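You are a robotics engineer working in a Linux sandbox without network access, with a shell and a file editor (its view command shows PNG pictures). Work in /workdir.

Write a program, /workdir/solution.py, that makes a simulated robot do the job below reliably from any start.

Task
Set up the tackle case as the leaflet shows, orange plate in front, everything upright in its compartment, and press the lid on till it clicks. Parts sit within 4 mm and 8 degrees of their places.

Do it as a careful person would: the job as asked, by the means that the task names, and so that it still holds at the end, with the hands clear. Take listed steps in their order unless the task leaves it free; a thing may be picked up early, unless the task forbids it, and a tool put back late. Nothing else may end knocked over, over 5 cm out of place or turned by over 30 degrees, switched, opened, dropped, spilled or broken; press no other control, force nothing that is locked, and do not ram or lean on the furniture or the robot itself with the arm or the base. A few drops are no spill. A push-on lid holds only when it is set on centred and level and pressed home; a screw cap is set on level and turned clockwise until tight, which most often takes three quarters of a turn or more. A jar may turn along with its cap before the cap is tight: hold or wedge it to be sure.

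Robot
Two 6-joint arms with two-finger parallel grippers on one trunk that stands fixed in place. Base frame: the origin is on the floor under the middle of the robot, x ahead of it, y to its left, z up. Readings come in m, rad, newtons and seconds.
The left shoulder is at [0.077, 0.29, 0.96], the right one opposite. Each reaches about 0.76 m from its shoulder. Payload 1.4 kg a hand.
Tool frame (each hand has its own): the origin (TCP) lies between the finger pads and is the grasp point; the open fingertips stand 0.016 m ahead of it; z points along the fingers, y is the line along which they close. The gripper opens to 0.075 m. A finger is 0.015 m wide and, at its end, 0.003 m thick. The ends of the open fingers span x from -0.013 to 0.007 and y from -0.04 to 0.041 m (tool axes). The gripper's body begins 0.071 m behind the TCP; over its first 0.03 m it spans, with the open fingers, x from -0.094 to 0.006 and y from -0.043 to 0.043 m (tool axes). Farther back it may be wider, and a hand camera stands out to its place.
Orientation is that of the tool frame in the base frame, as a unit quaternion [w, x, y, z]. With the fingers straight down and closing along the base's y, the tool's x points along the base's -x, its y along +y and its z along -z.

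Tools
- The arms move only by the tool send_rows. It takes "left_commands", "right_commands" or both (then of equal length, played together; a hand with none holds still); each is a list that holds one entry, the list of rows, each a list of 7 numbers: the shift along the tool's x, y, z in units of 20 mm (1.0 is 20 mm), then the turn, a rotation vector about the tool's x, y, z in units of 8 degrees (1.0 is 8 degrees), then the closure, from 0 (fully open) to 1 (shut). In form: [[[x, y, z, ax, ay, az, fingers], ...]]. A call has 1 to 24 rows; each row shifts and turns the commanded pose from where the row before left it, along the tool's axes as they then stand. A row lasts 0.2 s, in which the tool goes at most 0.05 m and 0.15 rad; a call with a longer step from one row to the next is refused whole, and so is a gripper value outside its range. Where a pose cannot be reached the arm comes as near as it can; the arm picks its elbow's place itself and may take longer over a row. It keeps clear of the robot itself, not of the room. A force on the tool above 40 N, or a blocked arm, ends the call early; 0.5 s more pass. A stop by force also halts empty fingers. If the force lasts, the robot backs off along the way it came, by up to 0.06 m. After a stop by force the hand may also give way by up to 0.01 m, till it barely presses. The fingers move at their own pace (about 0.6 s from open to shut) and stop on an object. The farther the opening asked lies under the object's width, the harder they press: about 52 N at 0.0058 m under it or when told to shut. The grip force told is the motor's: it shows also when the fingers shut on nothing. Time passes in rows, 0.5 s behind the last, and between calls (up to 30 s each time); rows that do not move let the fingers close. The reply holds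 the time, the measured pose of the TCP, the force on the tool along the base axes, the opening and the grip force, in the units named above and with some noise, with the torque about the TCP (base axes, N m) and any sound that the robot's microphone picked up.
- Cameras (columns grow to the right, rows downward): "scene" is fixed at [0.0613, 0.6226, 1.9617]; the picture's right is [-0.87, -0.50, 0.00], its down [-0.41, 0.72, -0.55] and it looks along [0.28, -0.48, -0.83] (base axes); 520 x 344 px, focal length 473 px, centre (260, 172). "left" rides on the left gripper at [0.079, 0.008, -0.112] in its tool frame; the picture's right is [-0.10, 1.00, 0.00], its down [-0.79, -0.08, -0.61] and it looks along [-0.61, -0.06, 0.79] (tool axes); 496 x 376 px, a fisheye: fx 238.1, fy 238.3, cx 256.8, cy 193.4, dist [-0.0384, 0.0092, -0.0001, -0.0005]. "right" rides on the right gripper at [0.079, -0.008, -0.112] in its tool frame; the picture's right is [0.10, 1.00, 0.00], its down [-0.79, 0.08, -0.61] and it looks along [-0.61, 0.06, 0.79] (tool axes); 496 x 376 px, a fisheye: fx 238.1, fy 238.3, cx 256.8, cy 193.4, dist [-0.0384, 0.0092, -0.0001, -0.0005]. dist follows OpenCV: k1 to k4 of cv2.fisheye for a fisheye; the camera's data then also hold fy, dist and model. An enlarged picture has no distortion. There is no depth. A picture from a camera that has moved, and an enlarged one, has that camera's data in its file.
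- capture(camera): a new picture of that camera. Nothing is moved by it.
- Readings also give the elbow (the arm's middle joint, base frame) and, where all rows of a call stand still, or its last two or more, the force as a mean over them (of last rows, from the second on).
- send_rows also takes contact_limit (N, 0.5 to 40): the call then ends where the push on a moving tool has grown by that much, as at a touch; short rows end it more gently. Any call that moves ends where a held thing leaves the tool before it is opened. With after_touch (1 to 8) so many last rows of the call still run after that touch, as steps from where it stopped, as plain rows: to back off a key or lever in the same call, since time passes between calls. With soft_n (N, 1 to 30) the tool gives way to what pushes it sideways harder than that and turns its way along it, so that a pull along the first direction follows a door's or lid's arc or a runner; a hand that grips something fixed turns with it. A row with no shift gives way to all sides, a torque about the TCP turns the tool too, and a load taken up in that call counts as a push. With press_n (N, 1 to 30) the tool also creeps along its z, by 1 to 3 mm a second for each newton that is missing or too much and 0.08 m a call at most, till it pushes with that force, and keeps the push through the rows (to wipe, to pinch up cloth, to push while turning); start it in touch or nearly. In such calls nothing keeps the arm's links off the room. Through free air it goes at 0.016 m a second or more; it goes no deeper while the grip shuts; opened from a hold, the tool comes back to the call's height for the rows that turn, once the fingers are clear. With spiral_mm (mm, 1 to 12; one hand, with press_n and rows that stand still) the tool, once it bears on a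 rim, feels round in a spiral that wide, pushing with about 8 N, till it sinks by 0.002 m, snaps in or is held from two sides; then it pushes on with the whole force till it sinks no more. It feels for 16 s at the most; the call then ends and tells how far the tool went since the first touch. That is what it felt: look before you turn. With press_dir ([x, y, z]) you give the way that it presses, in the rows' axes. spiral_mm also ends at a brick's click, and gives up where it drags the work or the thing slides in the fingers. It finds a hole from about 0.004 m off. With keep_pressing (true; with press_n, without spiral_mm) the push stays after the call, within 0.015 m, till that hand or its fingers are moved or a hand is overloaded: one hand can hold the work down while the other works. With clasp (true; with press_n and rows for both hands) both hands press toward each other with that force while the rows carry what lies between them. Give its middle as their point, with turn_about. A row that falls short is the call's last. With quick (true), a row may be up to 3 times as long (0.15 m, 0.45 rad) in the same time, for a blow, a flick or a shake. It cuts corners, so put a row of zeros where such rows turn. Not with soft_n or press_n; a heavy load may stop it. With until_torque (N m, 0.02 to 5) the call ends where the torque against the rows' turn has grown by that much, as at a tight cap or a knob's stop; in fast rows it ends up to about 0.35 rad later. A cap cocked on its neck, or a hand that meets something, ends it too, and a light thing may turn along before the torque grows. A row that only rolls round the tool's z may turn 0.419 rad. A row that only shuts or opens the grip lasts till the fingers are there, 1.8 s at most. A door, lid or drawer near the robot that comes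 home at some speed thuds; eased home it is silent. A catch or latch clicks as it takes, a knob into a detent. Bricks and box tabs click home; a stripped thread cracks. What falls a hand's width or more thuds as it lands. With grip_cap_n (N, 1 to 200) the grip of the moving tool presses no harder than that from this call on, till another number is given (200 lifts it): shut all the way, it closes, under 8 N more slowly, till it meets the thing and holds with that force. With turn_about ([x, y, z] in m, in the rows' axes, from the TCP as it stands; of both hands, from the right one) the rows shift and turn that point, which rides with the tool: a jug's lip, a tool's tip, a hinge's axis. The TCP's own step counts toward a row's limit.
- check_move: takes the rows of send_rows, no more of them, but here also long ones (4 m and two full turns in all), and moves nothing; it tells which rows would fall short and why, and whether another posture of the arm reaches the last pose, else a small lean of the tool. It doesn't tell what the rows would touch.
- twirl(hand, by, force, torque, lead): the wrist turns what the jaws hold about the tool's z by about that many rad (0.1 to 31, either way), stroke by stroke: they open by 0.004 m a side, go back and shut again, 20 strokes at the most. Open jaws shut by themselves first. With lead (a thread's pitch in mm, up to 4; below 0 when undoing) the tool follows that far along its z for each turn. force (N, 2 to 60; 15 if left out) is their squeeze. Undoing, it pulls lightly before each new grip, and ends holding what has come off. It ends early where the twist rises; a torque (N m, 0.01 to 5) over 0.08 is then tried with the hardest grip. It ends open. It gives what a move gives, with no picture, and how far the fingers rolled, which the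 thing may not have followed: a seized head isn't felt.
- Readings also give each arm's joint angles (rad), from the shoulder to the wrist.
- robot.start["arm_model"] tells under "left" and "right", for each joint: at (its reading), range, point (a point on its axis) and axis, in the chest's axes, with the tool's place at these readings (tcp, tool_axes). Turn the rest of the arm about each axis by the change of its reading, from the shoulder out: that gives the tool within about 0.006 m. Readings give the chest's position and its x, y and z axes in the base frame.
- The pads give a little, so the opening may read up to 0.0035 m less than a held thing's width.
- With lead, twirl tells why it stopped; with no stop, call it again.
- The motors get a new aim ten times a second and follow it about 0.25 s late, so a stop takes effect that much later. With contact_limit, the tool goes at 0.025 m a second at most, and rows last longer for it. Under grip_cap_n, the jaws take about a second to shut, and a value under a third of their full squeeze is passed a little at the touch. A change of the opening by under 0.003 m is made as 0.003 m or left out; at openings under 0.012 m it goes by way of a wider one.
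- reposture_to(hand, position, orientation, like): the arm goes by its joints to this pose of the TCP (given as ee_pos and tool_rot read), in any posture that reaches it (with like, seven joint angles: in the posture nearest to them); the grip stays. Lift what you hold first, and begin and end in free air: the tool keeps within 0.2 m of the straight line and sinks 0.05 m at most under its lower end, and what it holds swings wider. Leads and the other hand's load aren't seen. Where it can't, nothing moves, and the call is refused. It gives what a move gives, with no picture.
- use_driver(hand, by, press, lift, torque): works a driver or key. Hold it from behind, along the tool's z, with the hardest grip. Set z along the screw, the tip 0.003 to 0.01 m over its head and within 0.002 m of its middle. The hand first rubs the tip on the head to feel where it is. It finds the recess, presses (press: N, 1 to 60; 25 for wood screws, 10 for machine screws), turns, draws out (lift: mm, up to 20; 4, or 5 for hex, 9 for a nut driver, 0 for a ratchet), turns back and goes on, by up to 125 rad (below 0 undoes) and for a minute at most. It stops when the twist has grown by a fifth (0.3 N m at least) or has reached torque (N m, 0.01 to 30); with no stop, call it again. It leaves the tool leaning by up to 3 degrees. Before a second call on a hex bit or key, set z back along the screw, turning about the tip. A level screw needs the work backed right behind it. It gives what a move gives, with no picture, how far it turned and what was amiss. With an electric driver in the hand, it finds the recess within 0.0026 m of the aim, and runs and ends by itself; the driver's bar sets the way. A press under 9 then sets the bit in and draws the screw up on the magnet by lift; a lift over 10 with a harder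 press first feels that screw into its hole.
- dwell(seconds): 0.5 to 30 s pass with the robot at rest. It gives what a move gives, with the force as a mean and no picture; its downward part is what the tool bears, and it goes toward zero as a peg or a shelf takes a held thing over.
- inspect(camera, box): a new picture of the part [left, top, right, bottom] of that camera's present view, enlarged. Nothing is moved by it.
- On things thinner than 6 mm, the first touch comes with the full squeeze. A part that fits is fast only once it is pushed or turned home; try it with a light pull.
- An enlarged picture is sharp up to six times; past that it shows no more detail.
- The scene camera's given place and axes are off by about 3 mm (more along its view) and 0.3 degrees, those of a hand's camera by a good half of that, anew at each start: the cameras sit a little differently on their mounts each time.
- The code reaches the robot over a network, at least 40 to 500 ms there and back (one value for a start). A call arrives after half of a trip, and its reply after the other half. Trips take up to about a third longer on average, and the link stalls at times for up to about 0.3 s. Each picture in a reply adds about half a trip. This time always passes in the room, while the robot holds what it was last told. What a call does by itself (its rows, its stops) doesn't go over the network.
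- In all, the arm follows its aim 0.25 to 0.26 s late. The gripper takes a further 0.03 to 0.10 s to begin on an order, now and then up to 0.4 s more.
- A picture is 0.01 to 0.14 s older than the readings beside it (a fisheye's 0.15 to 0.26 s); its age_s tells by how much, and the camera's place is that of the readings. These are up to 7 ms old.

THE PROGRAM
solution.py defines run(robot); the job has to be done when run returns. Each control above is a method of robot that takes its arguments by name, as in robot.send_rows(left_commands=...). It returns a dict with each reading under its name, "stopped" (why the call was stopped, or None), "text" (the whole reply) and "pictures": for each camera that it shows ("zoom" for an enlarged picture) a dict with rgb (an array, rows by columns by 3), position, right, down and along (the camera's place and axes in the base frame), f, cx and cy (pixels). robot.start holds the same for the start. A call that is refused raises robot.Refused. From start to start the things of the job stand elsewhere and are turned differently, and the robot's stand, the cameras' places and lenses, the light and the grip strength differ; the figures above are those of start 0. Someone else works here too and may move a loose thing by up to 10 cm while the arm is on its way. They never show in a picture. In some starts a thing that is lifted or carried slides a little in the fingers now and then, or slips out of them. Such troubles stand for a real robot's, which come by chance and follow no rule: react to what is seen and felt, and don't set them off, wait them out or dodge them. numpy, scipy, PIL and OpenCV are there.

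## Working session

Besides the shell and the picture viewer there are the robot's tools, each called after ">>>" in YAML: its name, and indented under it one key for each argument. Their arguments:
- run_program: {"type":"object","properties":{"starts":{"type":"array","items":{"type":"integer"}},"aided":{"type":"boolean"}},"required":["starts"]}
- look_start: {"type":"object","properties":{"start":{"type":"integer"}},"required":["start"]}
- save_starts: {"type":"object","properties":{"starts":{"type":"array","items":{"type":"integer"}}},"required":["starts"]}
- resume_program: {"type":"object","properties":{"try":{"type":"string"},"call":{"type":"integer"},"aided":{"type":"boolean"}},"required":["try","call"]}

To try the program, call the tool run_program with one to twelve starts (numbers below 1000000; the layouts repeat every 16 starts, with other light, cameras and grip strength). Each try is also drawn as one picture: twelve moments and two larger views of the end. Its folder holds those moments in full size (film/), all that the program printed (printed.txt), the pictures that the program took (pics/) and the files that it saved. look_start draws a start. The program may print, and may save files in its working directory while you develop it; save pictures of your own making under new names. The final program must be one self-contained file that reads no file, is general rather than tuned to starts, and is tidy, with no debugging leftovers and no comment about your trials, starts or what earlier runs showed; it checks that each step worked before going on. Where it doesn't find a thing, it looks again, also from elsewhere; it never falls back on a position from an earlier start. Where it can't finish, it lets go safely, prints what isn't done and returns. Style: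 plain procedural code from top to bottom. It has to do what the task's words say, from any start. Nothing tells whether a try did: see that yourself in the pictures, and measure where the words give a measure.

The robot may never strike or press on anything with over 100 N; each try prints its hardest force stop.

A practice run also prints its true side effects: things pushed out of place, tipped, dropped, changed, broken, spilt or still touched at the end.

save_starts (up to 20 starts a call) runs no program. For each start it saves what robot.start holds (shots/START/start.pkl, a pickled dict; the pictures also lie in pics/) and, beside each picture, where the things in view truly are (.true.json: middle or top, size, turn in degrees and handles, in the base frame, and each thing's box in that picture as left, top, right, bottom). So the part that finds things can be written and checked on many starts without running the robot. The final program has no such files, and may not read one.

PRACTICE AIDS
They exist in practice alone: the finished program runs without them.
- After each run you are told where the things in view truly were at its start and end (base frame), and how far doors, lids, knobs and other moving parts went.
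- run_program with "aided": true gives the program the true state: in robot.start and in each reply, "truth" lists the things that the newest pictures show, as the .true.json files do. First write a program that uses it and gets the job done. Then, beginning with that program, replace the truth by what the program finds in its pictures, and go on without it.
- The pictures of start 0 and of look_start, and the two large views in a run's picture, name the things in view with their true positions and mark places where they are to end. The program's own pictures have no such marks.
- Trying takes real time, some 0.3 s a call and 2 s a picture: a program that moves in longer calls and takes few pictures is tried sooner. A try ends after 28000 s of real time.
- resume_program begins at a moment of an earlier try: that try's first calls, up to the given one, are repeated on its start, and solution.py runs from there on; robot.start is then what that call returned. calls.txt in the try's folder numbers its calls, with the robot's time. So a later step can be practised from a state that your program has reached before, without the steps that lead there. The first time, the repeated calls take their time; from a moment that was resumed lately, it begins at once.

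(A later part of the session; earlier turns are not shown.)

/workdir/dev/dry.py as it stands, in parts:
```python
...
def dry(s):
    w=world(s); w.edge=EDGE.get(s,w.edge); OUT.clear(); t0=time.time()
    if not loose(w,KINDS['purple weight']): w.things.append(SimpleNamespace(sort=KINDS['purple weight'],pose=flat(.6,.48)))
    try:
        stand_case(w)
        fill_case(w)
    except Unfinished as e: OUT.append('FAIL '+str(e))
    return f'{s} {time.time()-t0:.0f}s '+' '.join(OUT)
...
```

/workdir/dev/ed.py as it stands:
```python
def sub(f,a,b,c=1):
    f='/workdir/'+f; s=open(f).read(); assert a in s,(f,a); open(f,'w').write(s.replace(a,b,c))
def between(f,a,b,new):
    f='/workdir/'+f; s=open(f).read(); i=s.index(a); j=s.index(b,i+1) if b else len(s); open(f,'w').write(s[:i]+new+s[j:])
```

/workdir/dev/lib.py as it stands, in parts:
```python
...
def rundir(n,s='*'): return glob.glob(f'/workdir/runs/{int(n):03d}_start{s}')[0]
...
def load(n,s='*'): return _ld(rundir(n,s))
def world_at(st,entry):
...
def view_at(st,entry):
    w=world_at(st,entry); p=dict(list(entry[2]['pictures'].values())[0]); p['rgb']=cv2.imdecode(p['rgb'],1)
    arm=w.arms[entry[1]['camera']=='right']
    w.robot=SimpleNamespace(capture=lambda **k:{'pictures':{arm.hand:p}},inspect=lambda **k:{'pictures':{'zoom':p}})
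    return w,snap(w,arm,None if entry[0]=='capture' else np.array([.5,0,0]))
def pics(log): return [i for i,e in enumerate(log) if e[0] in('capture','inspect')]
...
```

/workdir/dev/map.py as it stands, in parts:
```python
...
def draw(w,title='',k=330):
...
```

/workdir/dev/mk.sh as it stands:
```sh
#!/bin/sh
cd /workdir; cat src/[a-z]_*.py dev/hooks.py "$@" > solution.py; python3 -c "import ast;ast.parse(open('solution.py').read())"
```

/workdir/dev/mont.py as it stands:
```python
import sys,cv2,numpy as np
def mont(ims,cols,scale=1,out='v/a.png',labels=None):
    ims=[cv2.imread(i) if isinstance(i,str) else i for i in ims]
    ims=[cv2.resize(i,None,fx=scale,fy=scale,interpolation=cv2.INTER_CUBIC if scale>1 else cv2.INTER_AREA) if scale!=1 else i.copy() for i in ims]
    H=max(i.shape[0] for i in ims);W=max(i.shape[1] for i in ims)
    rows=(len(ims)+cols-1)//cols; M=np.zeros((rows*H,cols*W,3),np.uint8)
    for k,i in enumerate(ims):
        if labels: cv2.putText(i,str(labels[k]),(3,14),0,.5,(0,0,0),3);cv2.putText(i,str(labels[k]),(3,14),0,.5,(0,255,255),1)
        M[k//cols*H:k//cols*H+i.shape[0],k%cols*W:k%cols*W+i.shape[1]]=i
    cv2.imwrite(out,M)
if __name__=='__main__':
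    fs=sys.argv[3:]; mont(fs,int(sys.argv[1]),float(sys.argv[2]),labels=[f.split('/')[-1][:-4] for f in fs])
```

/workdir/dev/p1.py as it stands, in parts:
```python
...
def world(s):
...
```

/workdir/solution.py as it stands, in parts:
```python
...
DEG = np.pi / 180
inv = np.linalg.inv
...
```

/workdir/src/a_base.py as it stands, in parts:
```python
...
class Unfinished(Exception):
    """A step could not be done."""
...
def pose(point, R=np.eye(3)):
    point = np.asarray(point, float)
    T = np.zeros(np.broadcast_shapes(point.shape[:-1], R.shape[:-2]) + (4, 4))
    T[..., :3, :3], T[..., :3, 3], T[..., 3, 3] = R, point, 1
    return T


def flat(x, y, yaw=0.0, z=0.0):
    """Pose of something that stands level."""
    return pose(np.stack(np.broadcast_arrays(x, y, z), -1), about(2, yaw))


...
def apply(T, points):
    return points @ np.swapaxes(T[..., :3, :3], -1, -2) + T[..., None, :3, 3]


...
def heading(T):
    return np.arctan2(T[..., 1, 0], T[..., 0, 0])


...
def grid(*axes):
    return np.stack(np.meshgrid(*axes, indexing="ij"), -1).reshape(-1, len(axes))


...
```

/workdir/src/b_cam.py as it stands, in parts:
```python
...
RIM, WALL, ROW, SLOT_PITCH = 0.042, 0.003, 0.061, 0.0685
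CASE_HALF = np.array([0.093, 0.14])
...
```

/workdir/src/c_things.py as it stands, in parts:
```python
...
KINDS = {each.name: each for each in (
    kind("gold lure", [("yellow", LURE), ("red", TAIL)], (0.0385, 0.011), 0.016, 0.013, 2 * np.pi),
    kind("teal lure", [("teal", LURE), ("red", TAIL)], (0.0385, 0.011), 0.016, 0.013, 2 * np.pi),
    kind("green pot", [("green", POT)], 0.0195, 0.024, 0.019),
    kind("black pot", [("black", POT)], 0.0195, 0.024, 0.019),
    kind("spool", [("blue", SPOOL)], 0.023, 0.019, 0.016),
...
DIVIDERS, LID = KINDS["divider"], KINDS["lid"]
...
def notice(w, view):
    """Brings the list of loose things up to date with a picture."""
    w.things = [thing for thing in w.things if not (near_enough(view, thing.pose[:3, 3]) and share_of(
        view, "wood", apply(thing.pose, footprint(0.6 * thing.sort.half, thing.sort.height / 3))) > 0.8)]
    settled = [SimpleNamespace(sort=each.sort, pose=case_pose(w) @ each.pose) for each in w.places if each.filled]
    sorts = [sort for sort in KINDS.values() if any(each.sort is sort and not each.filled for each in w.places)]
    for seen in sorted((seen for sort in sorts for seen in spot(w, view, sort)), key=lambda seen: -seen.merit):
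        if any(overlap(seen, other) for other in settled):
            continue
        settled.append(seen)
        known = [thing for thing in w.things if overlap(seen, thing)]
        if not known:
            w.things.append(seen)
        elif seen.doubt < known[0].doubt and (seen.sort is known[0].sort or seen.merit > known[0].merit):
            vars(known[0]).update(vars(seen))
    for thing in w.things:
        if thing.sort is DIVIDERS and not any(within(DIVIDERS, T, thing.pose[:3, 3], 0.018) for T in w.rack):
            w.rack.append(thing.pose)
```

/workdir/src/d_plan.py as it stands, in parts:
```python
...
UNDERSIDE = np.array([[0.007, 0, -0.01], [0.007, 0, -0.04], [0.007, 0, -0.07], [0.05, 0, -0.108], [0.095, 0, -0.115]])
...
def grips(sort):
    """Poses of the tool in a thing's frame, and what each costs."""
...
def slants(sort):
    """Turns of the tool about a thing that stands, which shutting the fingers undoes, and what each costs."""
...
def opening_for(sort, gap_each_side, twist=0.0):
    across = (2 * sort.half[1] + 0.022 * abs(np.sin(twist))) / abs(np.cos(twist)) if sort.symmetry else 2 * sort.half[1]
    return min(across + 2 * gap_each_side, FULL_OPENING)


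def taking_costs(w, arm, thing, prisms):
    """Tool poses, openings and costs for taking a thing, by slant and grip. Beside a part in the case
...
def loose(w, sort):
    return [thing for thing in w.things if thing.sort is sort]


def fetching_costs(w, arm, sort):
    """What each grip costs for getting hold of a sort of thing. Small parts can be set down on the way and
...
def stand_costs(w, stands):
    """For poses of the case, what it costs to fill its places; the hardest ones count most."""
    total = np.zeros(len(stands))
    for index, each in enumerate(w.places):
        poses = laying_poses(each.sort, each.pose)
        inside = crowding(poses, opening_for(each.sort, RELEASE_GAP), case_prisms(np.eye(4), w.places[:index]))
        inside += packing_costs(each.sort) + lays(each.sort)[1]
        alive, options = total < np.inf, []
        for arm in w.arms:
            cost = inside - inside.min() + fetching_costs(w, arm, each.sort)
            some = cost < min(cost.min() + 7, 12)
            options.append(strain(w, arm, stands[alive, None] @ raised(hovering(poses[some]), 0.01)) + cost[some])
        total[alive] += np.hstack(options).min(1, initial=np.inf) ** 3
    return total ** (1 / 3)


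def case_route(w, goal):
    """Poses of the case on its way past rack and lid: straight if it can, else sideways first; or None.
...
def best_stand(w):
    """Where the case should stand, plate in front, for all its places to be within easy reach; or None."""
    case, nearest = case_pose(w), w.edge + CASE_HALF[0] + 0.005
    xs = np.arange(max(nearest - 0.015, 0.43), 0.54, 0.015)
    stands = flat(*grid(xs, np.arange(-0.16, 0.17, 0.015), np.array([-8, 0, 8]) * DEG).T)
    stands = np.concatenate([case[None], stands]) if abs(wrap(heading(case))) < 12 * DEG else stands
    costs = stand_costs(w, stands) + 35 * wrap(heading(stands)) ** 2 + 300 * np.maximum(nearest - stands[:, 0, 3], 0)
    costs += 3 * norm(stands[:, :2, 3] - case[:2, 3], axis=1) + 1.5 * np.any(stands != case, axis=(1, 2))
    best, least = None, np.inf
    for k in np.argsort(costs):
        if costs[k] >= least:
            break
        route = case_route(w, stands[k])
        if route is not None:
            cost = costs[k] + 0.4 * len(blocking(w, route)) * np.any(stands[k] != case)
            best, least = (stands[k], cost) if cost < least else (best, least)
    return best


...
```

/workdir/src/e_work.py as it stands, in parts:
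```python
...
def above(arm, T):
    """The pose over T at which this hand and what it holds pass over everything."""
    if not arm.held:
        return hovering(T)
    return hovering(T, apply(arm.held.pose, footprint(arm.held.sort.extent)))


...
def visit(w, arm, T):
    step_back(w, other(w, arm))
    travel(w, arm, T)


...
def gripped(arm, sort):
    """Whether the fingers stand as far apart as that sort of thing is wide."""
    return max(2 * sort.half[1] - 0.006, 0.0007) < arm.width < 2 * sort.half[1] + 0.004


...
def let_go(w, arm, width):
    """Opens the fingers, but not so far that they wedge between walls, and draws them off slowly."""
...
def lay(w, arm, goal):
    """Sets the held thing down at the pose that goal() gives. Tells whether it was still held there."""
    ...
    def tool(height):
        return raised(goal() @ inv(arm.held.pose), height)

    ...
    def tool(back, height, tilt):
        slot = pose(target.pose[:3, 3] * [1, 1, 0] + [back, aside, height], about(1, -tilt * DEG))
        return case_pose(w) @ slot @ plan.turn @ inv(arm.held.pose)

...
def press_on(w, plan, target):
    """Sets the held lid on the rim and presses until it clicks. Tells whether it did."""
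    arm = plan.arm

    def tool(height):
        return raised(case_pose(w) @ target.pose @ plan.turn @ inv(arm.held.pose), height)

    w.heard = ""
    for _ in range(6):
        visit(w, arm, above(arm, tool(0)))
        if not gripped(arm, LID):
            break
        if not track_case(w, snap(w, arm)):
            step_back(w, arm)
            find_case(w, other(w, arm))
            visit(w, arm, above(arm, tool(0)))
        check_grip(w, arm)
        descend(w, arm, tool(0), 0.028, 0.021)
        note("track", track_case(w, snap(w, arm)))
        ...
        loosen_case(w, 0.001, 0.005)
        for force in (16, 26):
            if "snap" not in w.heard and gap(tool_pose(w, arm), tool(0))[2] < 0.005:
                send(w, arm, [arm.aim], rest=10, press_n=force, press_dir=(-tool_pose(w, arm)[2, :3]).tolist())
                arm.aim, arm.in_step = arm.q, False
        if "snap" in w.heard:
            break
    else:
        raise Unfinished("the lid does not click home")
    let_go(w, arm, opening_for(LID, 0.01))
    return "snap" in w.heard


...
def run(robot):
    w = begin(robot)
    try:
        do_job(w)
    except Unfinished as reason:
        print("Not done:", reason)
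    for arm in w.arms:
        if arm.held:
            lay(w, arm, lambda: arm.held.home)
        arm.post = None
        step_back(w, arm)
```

```bash
cd /workdir; python3 - <<'EOF'
import sys; sys.path.insert(0,'dev')
from ed import *
f='src/d_plan.py'
sub(f,"""    return total ** (1 / 3)
""","""    for thing in w.things:
        poses, _, cost = min((taking_costs(w, arm, thing, []) for arm in w.arms), key=lambda each: each[2].min())
        some = cost < cost.min() + 5
        points = apply(inv(stands)[:, None] @ poses[some], UNDERSIDE[2:])
        hits = (np.abs(points) < np.r_[CASE_HALF + 0.025, RIM + 0.01]).all(3).any(2)
        total += np.where(hits, np.inf, cost[some] - cost.min()).min(1, initial=15) ** 3
    return total ** (1 / 3)
""")
sub(f,'"""For poses of the case, what it costs to fill its places; the hardest ones count most."""','''"""For poses of the case, what it costs to fill its places and to reach past it for the things.
    The hardest steps count most."""''')
EOF
cat > /tmp/t.py <<'EOF'
import sys; sys.path.insert(0,'/workdir/dev')
from lib import *
from p1 import world
w=world(4); w.middle=0
S=flat(*grid([.47,.48],np.arange(-.03,.1,.015),np.array([-8,0,8])*DEG).T)
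print(stand_costs(w,S).reshape(2,-1,3).transpose(0,2,1).round(1))
th=loose(w,KINDS['gold lure'])[0]; P,W,C=taking_costs(w,w.arms[0],th,[]); H=grips(th.sort)[0]; U=slants(th.sort)[0]
for k in np.argsort(C.ravel())[:12]:
    i,j=np.unravel_index(k,C.shape); print(C[i,j].round(1),'lean',round(np.arccos(-H[j,2,2])/DEG),'twist',round(heading(U[i])/DEG),'tip',round(np.arcsin(U[i,2,1])/DEG),apply(P[i,j],UNDERSIDE)[-1])
EOF
python3 /tmp/t.py
```

```text
[[[ 9.1  8.4  8.   8.1  8.  15.7 15.5 15.5 16.3]
  [ 9.3  8.5  8.4  8.5 15.7 15.3 15.3 15.3 15.5]
  [ 9.8 10.1 10.4  8.1  6.4  5.8  5.6  6.2  7.8]]

 [[12.  10.5  9.   8.7  8.5 15.9 16.  16.1 17.8]
  [ 9.4  9.4  9.1  9.1 16.  16.1 15.5 15.5 15.8]
  [10.8 11.2 11.8 13.  16.  15.4 15.4 15.7 16.4]]]
6.8 lean 54 twist -30 tip 0 [0.581 0.155 0.008]
7.5 lean 51 twist -30 tip 0 [0.581 0.155 0.017]
8.5 lean 54 twist -30 tip 0 [0.577 0.151 0.008]
8.7 lean 51 twist -30 tip 0 [0.577 0.151 0.017]
9.9 lean 54 twist -30 tip 0 [0.573 0.147 0.008]
9.9 lean 51 twist -30 tip 0 [0.573 0.147 0.017]
10.6 lean 45 twist -45 tip 0 [0.559 0.188 0.033]
10.7 lean 48 twist -30 tip 0 [0.577 0.151 0.025]
10.8 lean 48 twist -45 tip 0 [0.559 0.187 0.025]
11.1 lean 48 twist -30 tip 0 [0.574 0.148 0.025]
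11.1 lean 51 twist -45 tip 0 [0.558 0.187 0.017]
11.5 lean 54 twist -45 tip 0 [0.558 0.187 0.008]
```

```bash
cd /workdir; python3 - <<'EOF'
import sys; sys.path.insert(0,'dev')
from ed import *
f='src/d_plan.py'
sub(f,"+ 300 * np.maximum(nearest","+ 100 * np.maximum(nearest")
f='src/e_work.py'
sub(f,"""    for _ in range(6):
        visit(w, arm, above(arm, tool(0)))
        if not gripped(arm, LID):""","""    for _ in range(2):
        visit(w, arm, above(arm, tool(0)))
        if not gripped(arm, LID):""")
sub(f,"""    else:
        raise Unfinished("the lid does not click home")
    let_go(w, arm, opening_for(LID, 0.01))
""","""    else:
        lay(w, arm, lambda: arm.held.home)
        return False
    let_go(w, arm, opening_for(LID, 0.01))
""")
sub(f,'"""Sets the held lid on the rim and presses until it clicks. Tells whether it did."""','"""Sets the held lid on the rim and presses it. Tells whether it clicked; if not, it goes back on the table."""')
EOF
dev/mk.sh
```

```text
(no output)
```

>>> run_program:
  starts: [48,49,50,51,52,53,56,57,58,59,62,63]
  aided: true

```text
start 48: the program ran to its end; ended at 118 s after 54 calls; force stops 0; side effects: none; picture: runs/034_start48/film.png
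truly, at the start (base frame, m): tackle case middle [0.569, -0.122, 0.761], turned -84.0 degrees; divider middle [0.369, -0.329, 0.766], turned -89.0 degrees; divider middle [0.37, -0.365, 0.766], turned -89.0 degrees; divider middle [0.37, -0.401, 0.766], turned -89.0 degrees; divider middle [0.371, -0.437, 0.766], turned -89.0 degrees; divider middle [0.371, -0.473, 0.766], turned -89.0 degrees; divider middle [0.372, -0.509, 0.766], turned -89.0 degrees; gold jigging lure middle [0.381, 0.325, 0.748], turned 135.0 degrees; teal jigging lure middle [0.329, -0.002, 0.748], turned -88.0 degrees; green bait pot middle [0.472, 0.097, 0.752], turned 74.0 degrees; blue line spool middle [0.506, 0.224, 0.749], turned 178.0 degrees; blue line spool middle [0.414, -0.159, 0.749], turned -84.0 degrees; black bait pot middle [0.435, 0.166, 0.752], turned -60.0 degrees; red bobber middle [0.326, -0.161, 0.757], turned -110.0 degrees; yellow bobber middle [0.612, 0.193, 0.757], turned 51.0 degrees; pink depth weight middle [0.636, 0.101, 0.755], turned 165.0 degrees
truly, at the end (base frame, m): tackle case middle [0.569, -0.122, 0.761], turned -84.0 degrees; divider middle [0.369, -0.329, 0.766], turned -89.0 degrees; divider middle [0.37, -0.365, 0.766], turned -89.0 degrees; divider middle [0.37, -0.401, 0.766], turned -89.0 degrees; divider middle [0.371, -0.437, 0.766], turned -89.0 degrees; divider middle [0.371, -0.473, 0.766], turned -89.0 degrees; divider middle [0.372, -0.509, 0.766], turned -89.0 degrees; gold jigging lure middle [0.381, 0.325, 0.748], turned 135.0 degrees; teal jigging lure middle [0.329, -0.002, 0.748], turned -88.0 degrees; green bait pot middle [0.472, 0.097, 0.752], turned 74.0 degrees; blue line spool middle [0.506, 0.224, 0.749], turned 178.0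 degrees; blue line spool middle [0.414, -0.159, 0.749], turned -84.0 degrees; black bait pot middle [0.435, 0.166, 0.752], turned -60.0 degrees; red bobber middle [0.326, -0.161, 0.757], turned -110.0 degrees; yellow bobber middle [0.612, 0.193, 0.757], turned 51.0 degrees; pink depth weight middle [0.636, 0.101, 0.755], turned 165.0 degrees
Not done: the case could not be brought within reach

start 49: the program ran to its end; ended at 1461 s after 804 calls; force stops 0; side effects: none; picture: runs/034_start49/film.png
truly, at the start (base frame, m): tackle case middle [0.56, 0.048, 0.761], turned -99.0 degrees; divider middle [0.351, -0.227, 0.766], turned -81.0 degrees; divider middle [0.357, -0.262, 0.766], turned -81.0 degrees; divider middle [0.362, -0.298, 0.766], turned -81.0 degrees; divider middle [0.368, -0.333, 0.766], turned -81.0 degrees; divider middle [0.374, -0.369, 0.766], turned -81.0 degrees; divider middle [0.38, -0.404, 0.766], turned -81.0 degrees; gold jigging lure middle [0.557, 0.316, 0.748], turned -128.0 degrees; teal jigging lure middle [0.362, 0.104, 0.748], turned 16.0 degrees; green bait pot middle [0.365, -0.073, 0.752], turned 54.0 degrees; blue line spool middle [0.581, 0.428, 0.749], turned -115.0 degrees; blue line spool middle [0.343, 0.032, 0.749], turned -170.0 degrees; black bait pot middle [0.656, 0.272, 0.752], turned -35.0 degrees; red bobber middle [0.387, 0.167, 0.757], turned -113.0 degrees; yellow bobber middle [0.337, 0.284, 0.757], turned -26.0 degrees; pink depth weight middle [0.413, 0.027, 0.755], turned 9.0 degrees
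truly, at the end (base frame, m): tackle case middle [0.452, 0.025, 0.761], turned -89.0 degrees; divider middle [0.393, -0.044, 0.762], turned -89.0 degrees; divider middle [0.392, 0.093, 0.762], turned -89.0 degrees; divider middle [0.392, 0.025, 0.762], turned -90.0 degrees; divider middle [0.454, -0.043, 0.762], turned -89.0 degrees; divider middle [0.453, 0.094, 0.762], turned -89.0 degrees; divider middle [0.514, 0.026, 0.762], turned -89.0 degrees; gold jigging lure middle [0.513, 0.094, 0.752], turned -90.0 degrees; teal jigging lure middle [0.516, -0.044, 0.752], turned -89.0 degrees; green bait pot middle [0.451, 0.128, 0.756], turned 26.0 degrees; blue line spool middle [0.454, -0.004, 0.753], turned -130.0 degrees; blue line spool middle [0.453, 0.057, 0.753], turned -125.0 degrees; black bait pot middle [0.455, -0.079, 0.756], turned -35.0 degrees; red bobber middle [0.39, 0.129, 0.761], turned -82.0 degrees; yellow bobber middle [0.392, 0.058, 0.761], turned -115.0 degrees; pink depth weight middle [0.392, -0.008, 0.759], turned 40.0 degrees

start 50: the program ran to its end; ended at 84 s after 45 calls; force stops 0; side effects: none; picture: runs/034_start50/film.png
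truly, at the start (base frame, m): tackle case middle [0.616, 0.066, 0.761], turned 79.0 degrees; divider middle [0.381, -0.216, 0.766], turned -91.0 degrees; divider middle [0.381, -0.252, 0.766], turned -91.0 degrees; divider middle [0.381, -0.288, 0.766], turned -91.0 degrees; divider middle [0.381, -0.324, 0.766], turned -91.0 degrees; divider middle [0.38, -0.36, 0.766], turned -91.0 degrees; divider middle [0.38, -0.396, 0.766], turned -91.0 degrees; gold jigging lure middle [0.385, 0.222, 0.748], turned 55.0 degrees; teal jigging lure middle [0.596, 0.436, 0.748], turned 96.0 degrees; green bait pot middle [0.508, 0.334, 0.752], turned 43.0 degrees; blue line spool middle [0.595, 0.349, 0.749], turned -36.0 degrees; blue line spool middle [0.443, -0.081, 0.749], turned -113.0 degrees; black bait pot middle [0.42, 0.314, 0.752], turned 3.0 degrees; red bobber middle [0.397, 0.059, 0.757], turned -71.0 degrees; yellow bobber middle [0.454, 0.215, 0.757], turned 148.0 degrees; pink depth weight middle [0.773, 0.246, 0.755], turned -65.0 degrees
truly, at the end (base frame, m): tackle case middle [0.616, 0.066, 0.761], turned 79.0 degrees; divider middle [0.381, -0.216, 0.766], turned -91.0 degrees; divider middle [0.381, -0.252, 0.766], turned -91.0 degrees; divider middle [0.381, -0.288, 0.766], turned -91.0 degrees; divider middle [0.381, -0.324, 0.766], turned -91.0 degrees; divider middle [0.38, -0.36, 0.766], turned -91.0 degrees; divider middle [0.38, -0.396, 0.766], turned -91.0 degrees; gold jigging lure middle [0.385, 0.222, 0.748], turned 55.0 degrees; teal jigging lure middle [0.596, 0.436, 0.748], turned 96.0 degrees; green bait pot middle [0.508, 0.334, 0.752], turned 43.0 degrees; blue line spool middle [0.595, 0.349, 0.749], turned -36.0 degrees; blue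 line spool middle [0.443, -0.081, 0.749], turned -113.0 degrees; black bait pot middle [0.42, 0.314, 0.752], turned 3.0 degrees; red bobber middle [0.397, 0.059, 0.757], turned -71.0 degrees; yellow bobber middle [0.454, 0.215, 0.757], turned 148.0 degrees; pink depth weight middle [0.773, 0.246, 0.755], turned -65.0 degrees
Not done: the case could not be brought within reach

start 51: the program ran to its end; ended at 1469 s after 840 calls; force stops 1, the hardest at 40 N; side effects: none; picture: runs/034_start51/film.png
truly, at the start (base frame, m): tackle case middle [0.569, -0.124, 0.761], turned -87.0 degrees; divider middle [0.337, -0.305, 0.766], turned -76.0 degrees; divider middle [0.346, -0.34, 0.766], turned -76.0 degrees; divider middle [0.355, -0.375, 0.766], turned -76.0 degrees; divider middle [0.364, -0.41, 0.766], turned -76.0 degrees; divider middle [0.372, -0.445, 0.766], turned -76.0 degrees; divider middle [0.381, -0.48, 0.766], turned -76.0 degrees; gold jigging lure middle [0.404, -0.073, 0.748], turned 125.0 degrees; teal jigging lure middle [0.347, 0.108, 0.748], turned 177.0 degrees; green bait pot middle [0.424, 0.009, 0.752], turned -102.0 degrees; blue line spool middle [0.551, 0.256, 0.749], turned 94.0 degrees; blue line spool middle [0.412, -0.172, 0.749], turned -170.0 degrees; black bait pot middle [0.311, 0.184, 0.752], turned -89.0 degrees; red bobber middle [0.617, 0.09, 0.757], turned -150.0 degrees; yellow bobber middle [0.515, 0.127, 0.757], turned -99.0 degrees; pink depth weight middle [0.709, 0.181, 0.755], turned 81.0 degrees
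truly, at the end (base frame, m): tackle case middle [0.439, -0.073, 0.761], turned -91.0 degrees; divider middle [0.378, -0.141, 0.762], turned -91.0 degrees; divider middle [0.379, -0.073, 0.762], turned -91.0 degrees; divider middle [0.381, -0.004, 0.762], turned -91.0 degrees; divider middle [0.441, -0.005, 0.762], turned -91.0 degrees; divider middle [0.44, -0.142, 0.762], turned -91.0 degrees; divider middle [0.501, -0.074, 0.762], turned -91.0 degrees; gold jigging lure middle [0.502, -0.005, 0.752], turned -91.0 degrees; teal jigging lure middle [0.502, -0.144, 0.752], turned -91.0 degrees; green bait pot middle [0.442, 0.029, 0.756], turned -73.0 degrees; blue line spool middle [0.441, -0.106, 0.753], turned 92.0 degrees; blue line spool middle [0.441, -0.041, 0.753], turned 174.0 degrees; black bait pot middle [0.439, -0.178, 0.756], turned -150.0 degrees; red bobber middle [0.381, 0.03, 0.761], turned -136.0 degrees; yellow bobber middle [0.38, -0.038, 0.761], turned -84.0 degrees; pink depth weight middle [0.379, -0.108, 0.759], turned 126.0 degrees

start 52: the program ran to its end; ended at 662 s after 415 calls; force stops 0; side effects: none; picture: runs/034_start52/film.png
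truly, at the start (base frame, m): tackle case middle [0.607, 0.048, 0.761], turned -89.0 degrees; divider middle [0.463, -0.227, 0.766], turned -88.0 degrees; divider middle [0.464, -0.263, 0.766], turned -88.0 degrees; divider middle [0.465, -0.299, 0.766], turned -88.0 degrees; divider middle [0.467, -0.335, 0.766], turned -88.0 degrees; divider middle [0.468, -0.371, 0.766], turned -88.0 degrees; divider middle [0.469, -0.407, 0.766], turned -88.0 degrees; gold jigging lure middle [0.692, 0.258, 0.748], turned 73.0 degrees; teal jigging lure middle [0.471, 0.366, 0.748], turned -129.0 degrees; green bait pot middle [0.435, 0.211, 0.752], turned 50.0 degrees; blue line spool middle [0.708, 0.486, 0.749], turned 67.0 degrees; blue line spool middle [0.435, -0.095, 0.749], turned 62.0 degrees; black bait pot middle [0.782, 0.318, 0.752], turned 156.0 degrees; red bobber middle [0.54, 0.265, 0.757], turned -66.0 degrees; yellow bobber middle [0.756, 0.389, 0.757], turned 6.0 degrees; pink depth weight middle [0.553, 0.338, 0.755], turned -39.0 degrees
truly, at the end (base frame, m): tackle case middle [0.478, 0.038, 0.761], turned -82.0 degrees; divider middle [0.419, 0.03, 0.762], turned -82.0 degrees; divider middle [0.41, 0.097, 0.762], turned -82.0 degrees; divider middle [0.489, -0.03, 0.762], turned -82.0 degrees; divider middle [0.471, 0.106, 0.762], turned -82.0 degrees; divider middle [0.466, 0.131, 0.745], turned 138.0 degrees; divider middle [0.541, 0.047, 0.762], turned -82.0 degrees; gold jigging lure middle [0.692, 0.258, 0.748], turned 73.0 degrees; teal jigging lure middle [0.471, 0.366, 0.748], turned -129.0 degrees; green bait pot middle [0.429, 0.258, 0.752], turned 65.0 degrees; blue line spool middle [0.708, 0.486, 0.749], turned 67.0 degrees; blue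 line spool middle [0.43, -0.523, 0.749], turned 17.0 degrees; black bait pot middle [0.782, 0.318, 0.752], turned 156.0 degrees; red bobber middle [0.54, 0.265, 0.757], turned -66.0 degrees; yellow bobber middle [0.756, 0.389, 0.757], turned 6.0 degrees; pink depth weight middle [0.553, 0.338, 0.755], turned -39.0 degrees
Not done: no divider was found

start 53: the program ran to its end; ended at 1107 s after 722 calls; force stops 0; side effects: none; picture: runs/034_start53/film.png
truly, at the start (base frame, m): tackle case middle [0.55, -0.027, 0.761], turned -93.0 degrees; divider middle [0.37, -0.3, 0.766], turned -90.0 degrees; divider middle [0.37, -0.336, 0.766], turned -90.0 degrees; divider middle [0.37, -0.372, 0.766], turned -90.0 degrees; divider middle [0.37, -0.408, 0.766], turned -90.0 degrees; divider middle [0.37, -0.444, 0.766], turned -90.0 degrees; divider middle [0.37, -0.48, 0.766], turned -90.0 degrees; gold jigging lure middle [0.732, 0.192, 0.748], turned 174.0 degrees; teal jigging lure middle [0.373, 0.132, 0.748], turned -150.0 degrees; green bait pot middle [0.4, 0.018, 0.752], turned -116.0 degrees; blue line spool middle [0.43, 0.358, 0.749], turned -168.0 degrees; blue line spool middle [0.362, -0.198, 0.749], turned -180.0 degrees; black bait pot middle [0.519, 0.335, 0.752], turned -29.0 degrees; red bobber middle [0.308, -0.36, 0.757], turned 5.0 degrees; yellow bobber middle [0.551, 0.241, 0.757], turned -88.0 degrees; pink depth weight middle [0.607, 0.185, 0.755], turned 61.0 degrees
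truly, at the end (base frame, m): tackle case middle [0.443, -0.015, 0.761], turned -91.0 degrees; divider middle [0.382, -0.083, 0.762], turned -91.0 degrees; divider middle [0.383, -0.014, 0.762], turned -91.0 degrees; divider middle [0.385, 0.054, 0.762], turned -91.0 degrees; divider middle [0.443, -0.084, 0.762], turned -91.0 degrees; divider middle [0.445, 0.053, 0.762], turned -91.0 degrees; divider middle [0.505, -0.016, 0.762], turned -91.0 degrees; gold jigging lure middle [0.506, 0.051, 0.752], turned -91.0 degrees; teal jigging lure middle [0.503, -0.085, 0.752], turned -91.0 degrees; green bait pot middle [0.447, 0.088, 0.756], turned -87.0 degrees; blue line spool middle [0.445, 0.017, 0.753], turned 176.0 degrees; blue line spool middle [0.443, -0.048, 0.753], turned 104.0 degrees; black bait pot middle [0.441, -0.118, 0.756], turned -30.0 degrees; red bobber middle [0.384, 0.088, 0.761], turned 94.0 degrees; yellow bobber middle [0.384, 0.02, 0.761], turned -89.0 degrees; pink depth weight middle [0.382, -0.048, 0.759], turned 75.0 degrees

start 56: the program ran to its end; ended at 1340 s after 837 calls; force stops 0; side effects: none; picture: runs/034_start56/film.png
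truly, at the start (base frame, m): tackle case middle [0.574, 0.047, 0.761], turned -86.0 degrees; divider middle [0.423, -0.224, 0.766], turned -90.0 degrees; divider middle [0.423, -0.26, 0.766], turned -90.0 degrees; divider middle [0.422, -0.296, 0.766], turned -90.0 degrees; divider middle [0.422, -0.332, 0.766], turned -90.0 degrees; divider middle [0.422, -0.368, 0.766], turned -90.0 degrees; divider middle [0.422, -0.404, 0.766], turned -90.0 degrees; gold jigging lure middle [0.726, 0.476, 0.748], turned 139.0 degrees; teal jigging lure middle [0.387, 0.245, 0.748], turned 72.0 degrees; green bait pot middle [0.42, 0.076, 0.752], turned 112.0 degrees; blue line spool middle [0.699, 0.288, 0.749], turned 148.0 degrees; blue line spool middle [0.422, -0.069, 0.749], turned 157.0 degrees; black bait pot middle [0.503, 0.402, 0.752], turned -4.0 degrees; red bobber middle [0.445, -0.162, 0.757], turned -60.0 degrees; yellow bobber middle [0.427, 0.367, 0.757], turned -153.0 degrees; pink depth weight middle [0.716, 0.153, 0.755], turned 18.0 degrees
truly, at the end (base frame, m): tackle case middle [0.434, 0.04, 0.761], turned -88.0 degrees; divider middle [0.434, 0.108, 0.762], turned -88.0 degrees; divider middle [0.496, 0.042, 0.762], turned -88.0 degrees; divider middle [0.374, 0.038, 0.762], turned -88.0 degrees; divider middle [0.376, -0.03, 0.762], turned -88.0 degrees; divider middle [0.373, 0.107, 0.762], turned -88.0 degrees; divider middle [0.437, -0.029, 0.762], turned -89.0 degrees; gold jigging lure middle [0.495, 0.109, 0.752], turned -89.0 degrees; teal jigging lure middle [0.499, -0.029, 0.752], turned -88.0 degrees; green bait pot middle [0.432, 0.143, 0.756], turned 143.0 degrees; blue line spool middle [0.437, 0.006, 0.753], turned 134.0 degrees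; blue line spool middle [0.434, 0.071, 0.753], turned 137.0 degrees; black bait pot middle [0.438, -0.064, 0.756], turned -3.0 degrees; red bobber middle [0.371, 0.141, 0.761], turned -74.0 degrees; yellow bobber middle [0.374, 0.072, 0.761], turned -151.0 degrees; pink depth weight middle [0.375, 0.004, 0.759], turned -26.0 degrees

start 57: the program ran to its end; ended at 167 s after 67 calls; force stops 0; side effects: none; picture: runs/034_start57/film.png
truly, at the start (base frame, m): tackle case middle [0.563, -0.063, 0.761], turned 98.0 degrees; divider middle [0.428, -0.272, 0.766], turned -94.0 degrees; divider middle [0.425, -0.308, 0.766], turned -94.0 degrees; divider middle [0.422, -0.344, 0.766], turned -94.0 degrees; divider middle [0.42, -0.38, 0.766], turned -94.0 degrees; divider middle [0.417, -0.416, 0.766], turned -94.0 degrees; divider middle [0.414, -0.452, 0.766], turned -94.0 degrees; gold jigging lure middle [0.729, 0.24, 0.748], turned -27.0 degrees; teal jigging lure middle [0.612, 0.133, 0.748], turned 178.0 degrees; green bait pot middle [0.581, 0.321, 0.752], turned 98.0 degrees; blue line spool middle [0.444, 0.367, 0.749], turned 95.0 degrees; blue line spool middle [0.387, -0.121, 0.749], turned 88.0 degrees; black bait pot middle [0.595, 0.201, 0.752], turned 66.0 degrees; red bobber middle [0.384, -0.008, 0.757], turned 1.0 degrees; yellow bobber middle [0.503, 0.212, 0.757], turned 87.0 degrees; pink depth weight middle [0.453, 0.144, 0.755], turned 19.0 degrees
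truly, at the end (base frame, m): tackle case middle [0.563, -0.063, 0.761], turned 98.0 degrees; divider middle [0.428, -0.272, 0.766], turned -94.0 degrees; divider middle [0.425, -0.308, 0.766], turned -94.0 degrees; divider middle [0.422, -0.344, 0.766], turned -94.0 degrees; divider middle [0.42, -0.38, 0.766], turned -94.0 degrees; divider middle [0.417, -0.416, 0.766], turned -94.0 degrees; divider middle [0.414, -0.452, 0.766], turned -94.0 degrees; gold jigging lure middle [0.729, 0.24, 0.748], turned -27.0 degrees; teal jigging lure middle [0.612, 0.133, 0.748], turned 178.0 degrees; green bait pot middle [0.581, 0.321, 0.752], turned 98.0 degrees; blue line spool middle [0.444, 0.367, 0.749], turned 95.0 degrees; blue line spool middle [0.387, -0.121, 0.749], turned 88.0 degrees; black bait pot middle [0.595, 0.201, 0.752], turned 66.0 degrees; red bobber middle [0.384, -0.008, 0.757], turned 1.0 degrees; yellow bobber middle [0.503, 0.212, 0.757], turned 87.0 degrees; pink depth weight middle [0.453, 0.144, 0.755], turned 19.0 degrees
Not done: the case could not be brought within reach

start 58: the program ran to its end; ended at 1454 s after 911 calls; force stops 0; side effects: none; picture: runs/034_start58/film.png
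truly, at the start (base frame, m): tackle case middle [0.573, -0.01, 0.761], turned -83.0 degrees; divider middle [0.38, -0.18, 0.766], turned -86.0 degrees; divider middle [0.382, -0.216, 0.766], turned -86.0 degrees; divider middle [0.384, -0.252, 0.766], turned -86.0 degrees; divider middle [0.387, -0.288, 0.766], turned -86.0 degrees; divider middle [0.389, -0.324, 0.766], turned -86.0 degrees; divider middle [0.392, -0.36, 0.766], turned -86.0 degrees; gold jigging lure middle [0.454, 0.419, 0.748], turned -89.0 degrees; teal jigging lure middle [0.647, 0.286, 0.748], turned -85.0 degrees; green bait pot middle [0.391, 0.175, 0.752], turned 57.0 degrees; blue line spool middle [0.513, 0.348, 0.749], turned -23.0 degrees; blue line spool middle [0.412, -0.014, 0.749], turned 86.0 degrees; black bait pot middle [0.39, 0.078, 0.752], turned -172.0 degrees; red bobber middle [0.511, 0.189, 0.757], turned 62.0 degrees; yellow bobber middle [0.459, 0.245, 0.757], turned -88.0 degrees; pink depth weight middle [0.595, 0.26, 0.755], turned 11.0 degrees
truly, at the end (base frame, m): tackle case middle [0.426, 0.043, 0.761], turned -91.0 degrees; divider middle [0.369, 0.112, 0.762], turned -91.0 degrees; divider middle [0.429, 0.111, 0.762], turned -91.0 degrees; divider middle [0.365, -0.025, 0.762], turned -91.0 degrees; divider middle [0.367, 0.044, 0.762], turned -91.0 degrees; divider middle [0.427, -0.026, 0.762], turned -91.0 degrees; divider middle [0.489, 0.041, 0.762], turned -91.0 degrees; gold jigging lure middle [0.491, 0.109, 0.752], turned -92.0 degrees; teal jigging lure middle [0.488, -0.03, 0.752], turned -93.0 degrees; green bait pot middle [0.429, 0.146, 0.756], turned 71.0 degrees; blue line spool middle [0.428, 0.074, 0.753], turned -40.0 degrees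; blue line spool middle [0.427, 0.011, 0.753], turned 55.0 degrees; black bait pot middle [0.424, -0.06, 0.756], turned -145.0 degrees; red bobber middle [0.369, 0.147, 0.761], turned 61.0 degrees; yellow bobber middle [0.368, 0.079, 0.761], turned -89.0 degrees; pink depth weight middle [0.367, 0.009, 0.759], turned 11.0 degrees

start 59: the program ran to its end; ended at 1466 s after 777 calls; force stops 0; side effects: none; picture: runs/034_start59/film.png
truly, at the start (base frame, m): tackle case middle [0.545, -0.062, 0.761], turned -88.0 degrees; divider middle [0.341, -0.348, 0.766], turned -77.0 degrees; divider middle [0.349, -0.383, 0.766], turned -77.0 degrees; divider middle [0.358, -0.418, 0.766], turned -77.0 degrees; divider middle [0.366, -0.453, 0.766], turned -77.0 degrees; divider middle [0.375, -0.488, 0.766], turned -77.0 degrees; divider middle [0.383, -0.523, 0.766], turned -77.0 degrees; gold jigging lure middle [0.336, -0.022, 0.748], turned -79.0 degrees; teal jigging lure middle [0.354, 0.104, 0.748], turned -1.0 degrees; green bait pot middle [0.486, -0.274, 0.752], turned 0.0 degrees; blue line spool middle [0.384, 0.232, 0.749], turned -10.0 degrees; blue line spool middle [0.316, -0.175, 0.749], turned 78.0 degrees; black bait pot middle [0.615, 0.146, 0.752], turned 119.0 degrees; red bobber middle [0.413, -0.25, 0.757], turned -20.0 degrees; yellow bobber middle [0.414, 0.353, 0.757], turned -155.0 degrees; pink depth weight middle [0.394, -0.139, 0.755], turned -16.0 degrees
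truly, at the end (base frame, m): tackle case middle [0.427, 0.002, 0.761], turned -83.0 degrees; divider middle [0.376, -0.073, 0.762], turned -83.0 degrees; divider middle [0.368, -0.005, 0.762], turned -83.0 degrees; divider middle [0.42, 0.07, 0.762], turned -83.0 degrees; divider middle [0.436, -0.066, 0.762], turned -83.0 degrees; divider middle [0.489, 0.009, 0.762], turned -83.0 degrees; divider middle [0.359, 0.063, 0.762], turned -83.0 degrees; gold jigging lure middle [0.48, 0.077, 0.752], turned -83.0 degrees; teal jigging lure middle [0.496, -0.061, 0.752], turned -83.0 degrees; green bait pot middle [0.414, 0.105, 0.756], turned 6.0 degrees; blue line spool middle [0.424, 0.034, 0.753], turned 12.0 degrees; blue line spool middle [0.432, -0.03, 0.753], turned 175.0 degrees; black bait pot middle [0.439, -0.101, 0.756], turned 141.0 degrees; red bobber middle [0.355, 0.097, 0.761], turned -13.0 degrees; yellow bobber middle [0.364, 0.029, 0.761], turned -162.0 degrees; pink depth weight middle [0.371, -0.039, 0.759], turned 22.0 degrees

start 62: the program ran to its end; ended at 114 s after 54 calls; force stops 0; side effects: none; picture: runs/034_start62/film.png
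truly, at the start (base frame, m): tackle case middle [0.533, -0.067, 0.761], turned -89.0 degrees; divider middle [0.38, -0.279, 0.766], turned -99.0 degrees; divider middle [0.375, -0.314, 0.766], turned -99.0 degrees; divider middle [0.369, -0.35, 0.766], turned -99.0 degrees; divider middle [0.364, -0.385, 0.766], turned -99.0 degrees; divider middle [0.358, -0.421, 0.766], turned -99.0 degrees; divider middle [0.353, -0.457, 0.766], turned -99.0 degrees; gold jigging lure middle [0.414, 0.162, 0.748], turned -153.0 degrees; teal jigging lure middle [0.51, 0.124, 0.748], turned -134.0 degrees; green bait pot middle [0.353, 0.091, 0.752], turned 10.0 degrees; blue line spool middle [0.613, 0.254, 0.749], turned 69.0 degrees; blue line spool middle [0.375, -0.165, 0.749], turned 82.0 degrees; black bait pot middle [0.711, 0.137, 0.752], turned 111.0 degrees; red bobber middle [0.36, -0.069, 0.757], turned 112.0 degrees; yellow bobber middle [0.47, 0.281, 0.757], turned -154.0 degrees; pink depth weight middle [0.507, 0.392, 0.755], turned -164.0 degrees
truly, at the end (base frame, m): tackle case middle [0.533, -0.067, 0.761], turned -89.0 degrees; divider middle [0.38, -0.279, 0.766], turned -99.0 degrees; divider middle [0.375, -0.314, 0.766], turned -99.0 degrees; divider middle [0.369, -0.35, 0.766], turned -99.0 degrees; divider middle [0.364, -0.385, 0.766], turned -99.0 degrees; divider middle [0.358, -0.421, 0.766], turned -99.0 degrees; divider middle [0.353, -0.457, 0.766], turned -99.0 degrees; gold jigging lure middle [0.414, 0.162, 0.748], turned -153.0 degrees; teal jigging lure middle [0.51, 0.124, 0.748], turned -134.0 degrees; green bait pot middle [0.353, 0.091, 0.752], turned 10.0 degrees; blue line spool middle [0.613, 0.254, 0.749], turned 69.0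 degrees; blue line spool middle [0.375, -0.165, 0.749], turned 82.0 degrees; black bait pot middle [0.711, 0.137, 0.752], turned 111.0 degrees; red bobber middle [0.36, -0.069, 0.757], turned 112.0 degrees; yellow bobber middle [0.47, 0.281, 0.757], turned -154.0 degrees; pink depth weight middle [0.507, 0.392, 0.755], turned -164.0 degrees
Not done: the case could not be brought within reach

start 63: the program ran to its end; ended at 148 s after 67 calls; force stops 0; side effects: none; picture: runs/034_start63/film.png
truly, at the start (base frame, m): tackle case middle [0.558, -0.118, 0.761], turned -85.0 degrees; divider middle [0.367, -0.313, 0.766], turned -97.0 degrees; divider middle [0.362, -0.348, 0.766], turned -97.0 degrees; divider middle [0.358, -0.384, 0.766], turned -97.0 degrees; divider middle [0.353, -0.42, 0.766], turned -97.0 degrees; divider middle [0.348, -0.456, 0.766], turned -97.0 degrees; divider middle [0.344, -0.491, 0.766], turned -97.0 degrees; gold jigging lure middle [0.659, 0.107, 0.748], turned 151.0 degrees; teal jigging lure middle [0.63, 0.18, 0.748], turned 155.0 degrees; green bait pot middle [0.401, 0.015, 0.752], turned -95.0 degrees; blue line spool middle [0.425, 0.246, 0.749], turned -105.0 degrees; blue line spool middle [0.387, -0.175, 0.749], turned 11.0 degrees; black bait pot middle [0.567, 0.322, 0.752], turned 74.0 degrees; red bobber middle [0.342, -0.236, 0.757], turned 3.0 degrees; yellow bobber middle [0.328, 0.235, 0.757], turned 51.0 degrees; pink depth weight middle [0.527, 0.238, 0.755], turned 15.0 degrees
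truly, at the end (base frame, m): tackle case middle [0.558, -0.118, 0.761], turned -85.0 degrees; divider middle [0.367, -0.313, 0.766], turned -97.0 degrees; divider middle [0.362, -0.348, 0.766], turned -97.0 degrees; divider middle [0.358, -0.384, 0.766], turned -97.0 degrees; divider middle [0.353, -0.42, 0.766], turned -97.0 degrees; divider middle [0.348, -0.456, 0.766], turned -97.0 degrees; divider middle [0.344, -0.491, 0.766], turned -97.0 degrees; gold jigging lure middle [0.659, 0.107, 0.748], turned 151.0 degrees; teal jigging lure middle [0.63, 0.18, 0.748], turned 155.0 degrees; green bait pot middle [0.401, 0.015, 0.752], turned -95.0 degrees; blue line spool middle [0.425, 0.246, 0.749], turned -105.0 degrees; blue line spool middle [0.387, -0.175, 0.749], turned 11.0 degrees; black bait pot middle [0.567, 0.322, 0.752], turned 74.0 degrees; red bobber middle [0.342, -0.236, 0.757], turned 3.0 degrees; yellow bobber middle [0.328, 0.235, 0.757], turned 51.0 degrees; pink depth weight middle [0.527, 0.238, 0.755], turned 15.0 degrees
Not done: the case could not be brought within reach
```

```bash
cd /workdir; for s in 48 50 57 62 63; do echo $s; grep -E "missing|stand" runs/034_start$s/notes.txt; done; cat > /tmp/t.py <<'EOF'
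import sys; sys.path.insert(0,'/workdir/dev')
from lib import *
from map import draw
ims=[]
for s in (48,50,57,62,63):
    st,log=load(34,s); i=pics(log)[-1]; w=world_at(st,log[i]); w.edge=float([l for l in open(rundir(34,s)+'/notes.txt') if 'missing' in l][0].split()[-1]); ims.append(draw(w,str(s),250))
ims.append(ims[0]*0)
cv2.imwrite('v/a.png',np.vstack([np.hstack(ims[i:i+3]) for i in (0,3)]))
EOF
python3 /tmp/t.py
```

```text
48
53 missing [] 17 6 0.275
53 stand [ 0.564 -0.124  0.097] False
50
45 missing [] 17 6 0.326
45 stand [0.6 0.1 3. ] False
57
66 missing [] 17 6 0.32
66 stand [ 0.6 -0.1  3.3] False
62
53 missing [] 17 6 0.275
53 stand [ 0.528 -0.068  0.008] False
63
66 missing [] 20 6 0.308
66 stand [ 0.526 -0.122  0.083] False
```

View /workdir/v/a.png

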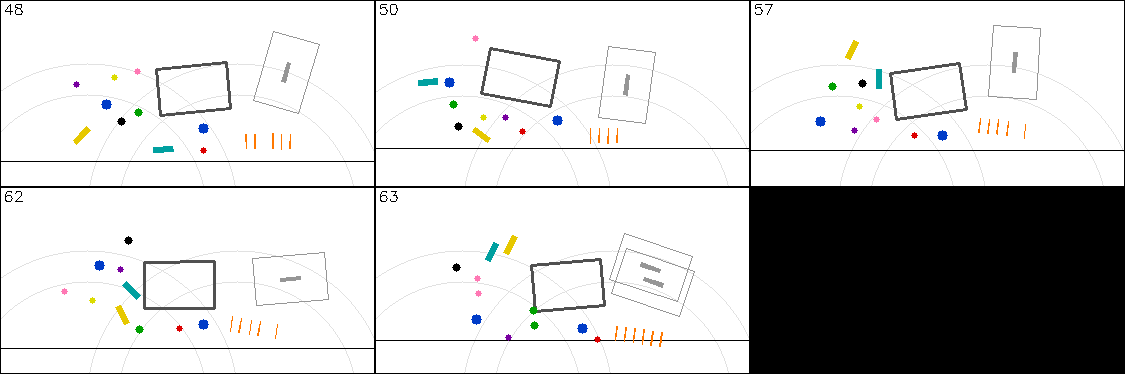

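```bash
cd /workdir; cat > /tmp/t.py <<'EOF'
import sys; sys.path.insert(0,'/workdir/dev')
from lib import *
for s in (48,50,57,62):
    st,log=load(34,s); i=pics(log)[-1]; w,v=view_at(st,log[i]); w.edge=float([l for l in open(rundir(34,s)+'/notes.txt') if 'missing' in l][0].split()[-1]); notice(w,v)
    print(s,[(k.name,[fetching_costs(w,a,k).min().round(1) for a in w.arms]) for k in (DIVIDERS,LID)],np.array([min(taking_costs(w,a,t,[])[2].min() for a in w.arms) for t in w.things]).round(1))
    print(np.array([t.pose[2,3] for t in w.things])*1000)
    w.back=1; S=flat(np.array([.43,.45]),-.02,0); print(stand_costs(w,S),[case_route(w,x) is None for x in S])
EOF
python3 /tmp/t.py
```

```text
48 [('divider', [np.float64(inf), np.float64(inf)]), ('lid', [np.float64(inf), np.float64(0.6)])] [0.  0.  0.  0.  0.2 0.6 0.  0.  0.  0.  0.6 0.  0.  0.  0.  0.  0. ]
[-0.545 -0.503 -0.721 -0.452  0.118  0.138 -0.115 -0.845 -0.397 -0.529 -0.155  7.477  7.884  7.792  7.417  7.376  7.322]
[inf inf] [False, False]
50 [('divider', [np.float64(inf), np.float64(inf)]), ('lid', [np.float64(inf), np.float64(0.0)])] [0.  0.  0.  5.1 0.  2.1 0.  0.  0.  0.  0.  0.  0.  0.  0.  0.  0. ]
[-0.262 -0.46  -0.431  0.341 -0.099 -0.322 -0.369 -0.663 -0.048 -0.659  0.028  7.82   7.885  7.875  8.001  8.252  8.089]
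[inf inf] [False, False]
57 [('divider', [np.float64(inf), np.float64(inf)]), ('lid', [np.float64(inf), np.float64(0.8)])] [0.8 0.8 0.  0.  0.  0.  0.  0.  0.  0.  0.  0.  0.  0.  2.2 0.  0. ]
[-1.15  -0.484 -0.326 -0.715 -0.163 -0.647 -0.217 -0.489  7.725  8.     7.851 -0.783  7.633  7.527  0.404 -0.244  7.467]
[inf inf] [False, False]
62 [('divider', [np.float64(inf), np.float64(inf)]), ('lid', [np.float64(inf), np.float64(0.4)])] [0.  0.  0.  1.7 0.  0.  0.  0.  0.  0.  0.  0.4 0.  0.  0.  0.  0. ]
[-0.318 -0.632 -0.466 -0.225 -0.268  0.046 -0.015 -0.444  7.986  7.695 -0.302 -1.298 -0.064  7.513  7.572  7.383  7.4  ]
[inf inf] [False, False]
```

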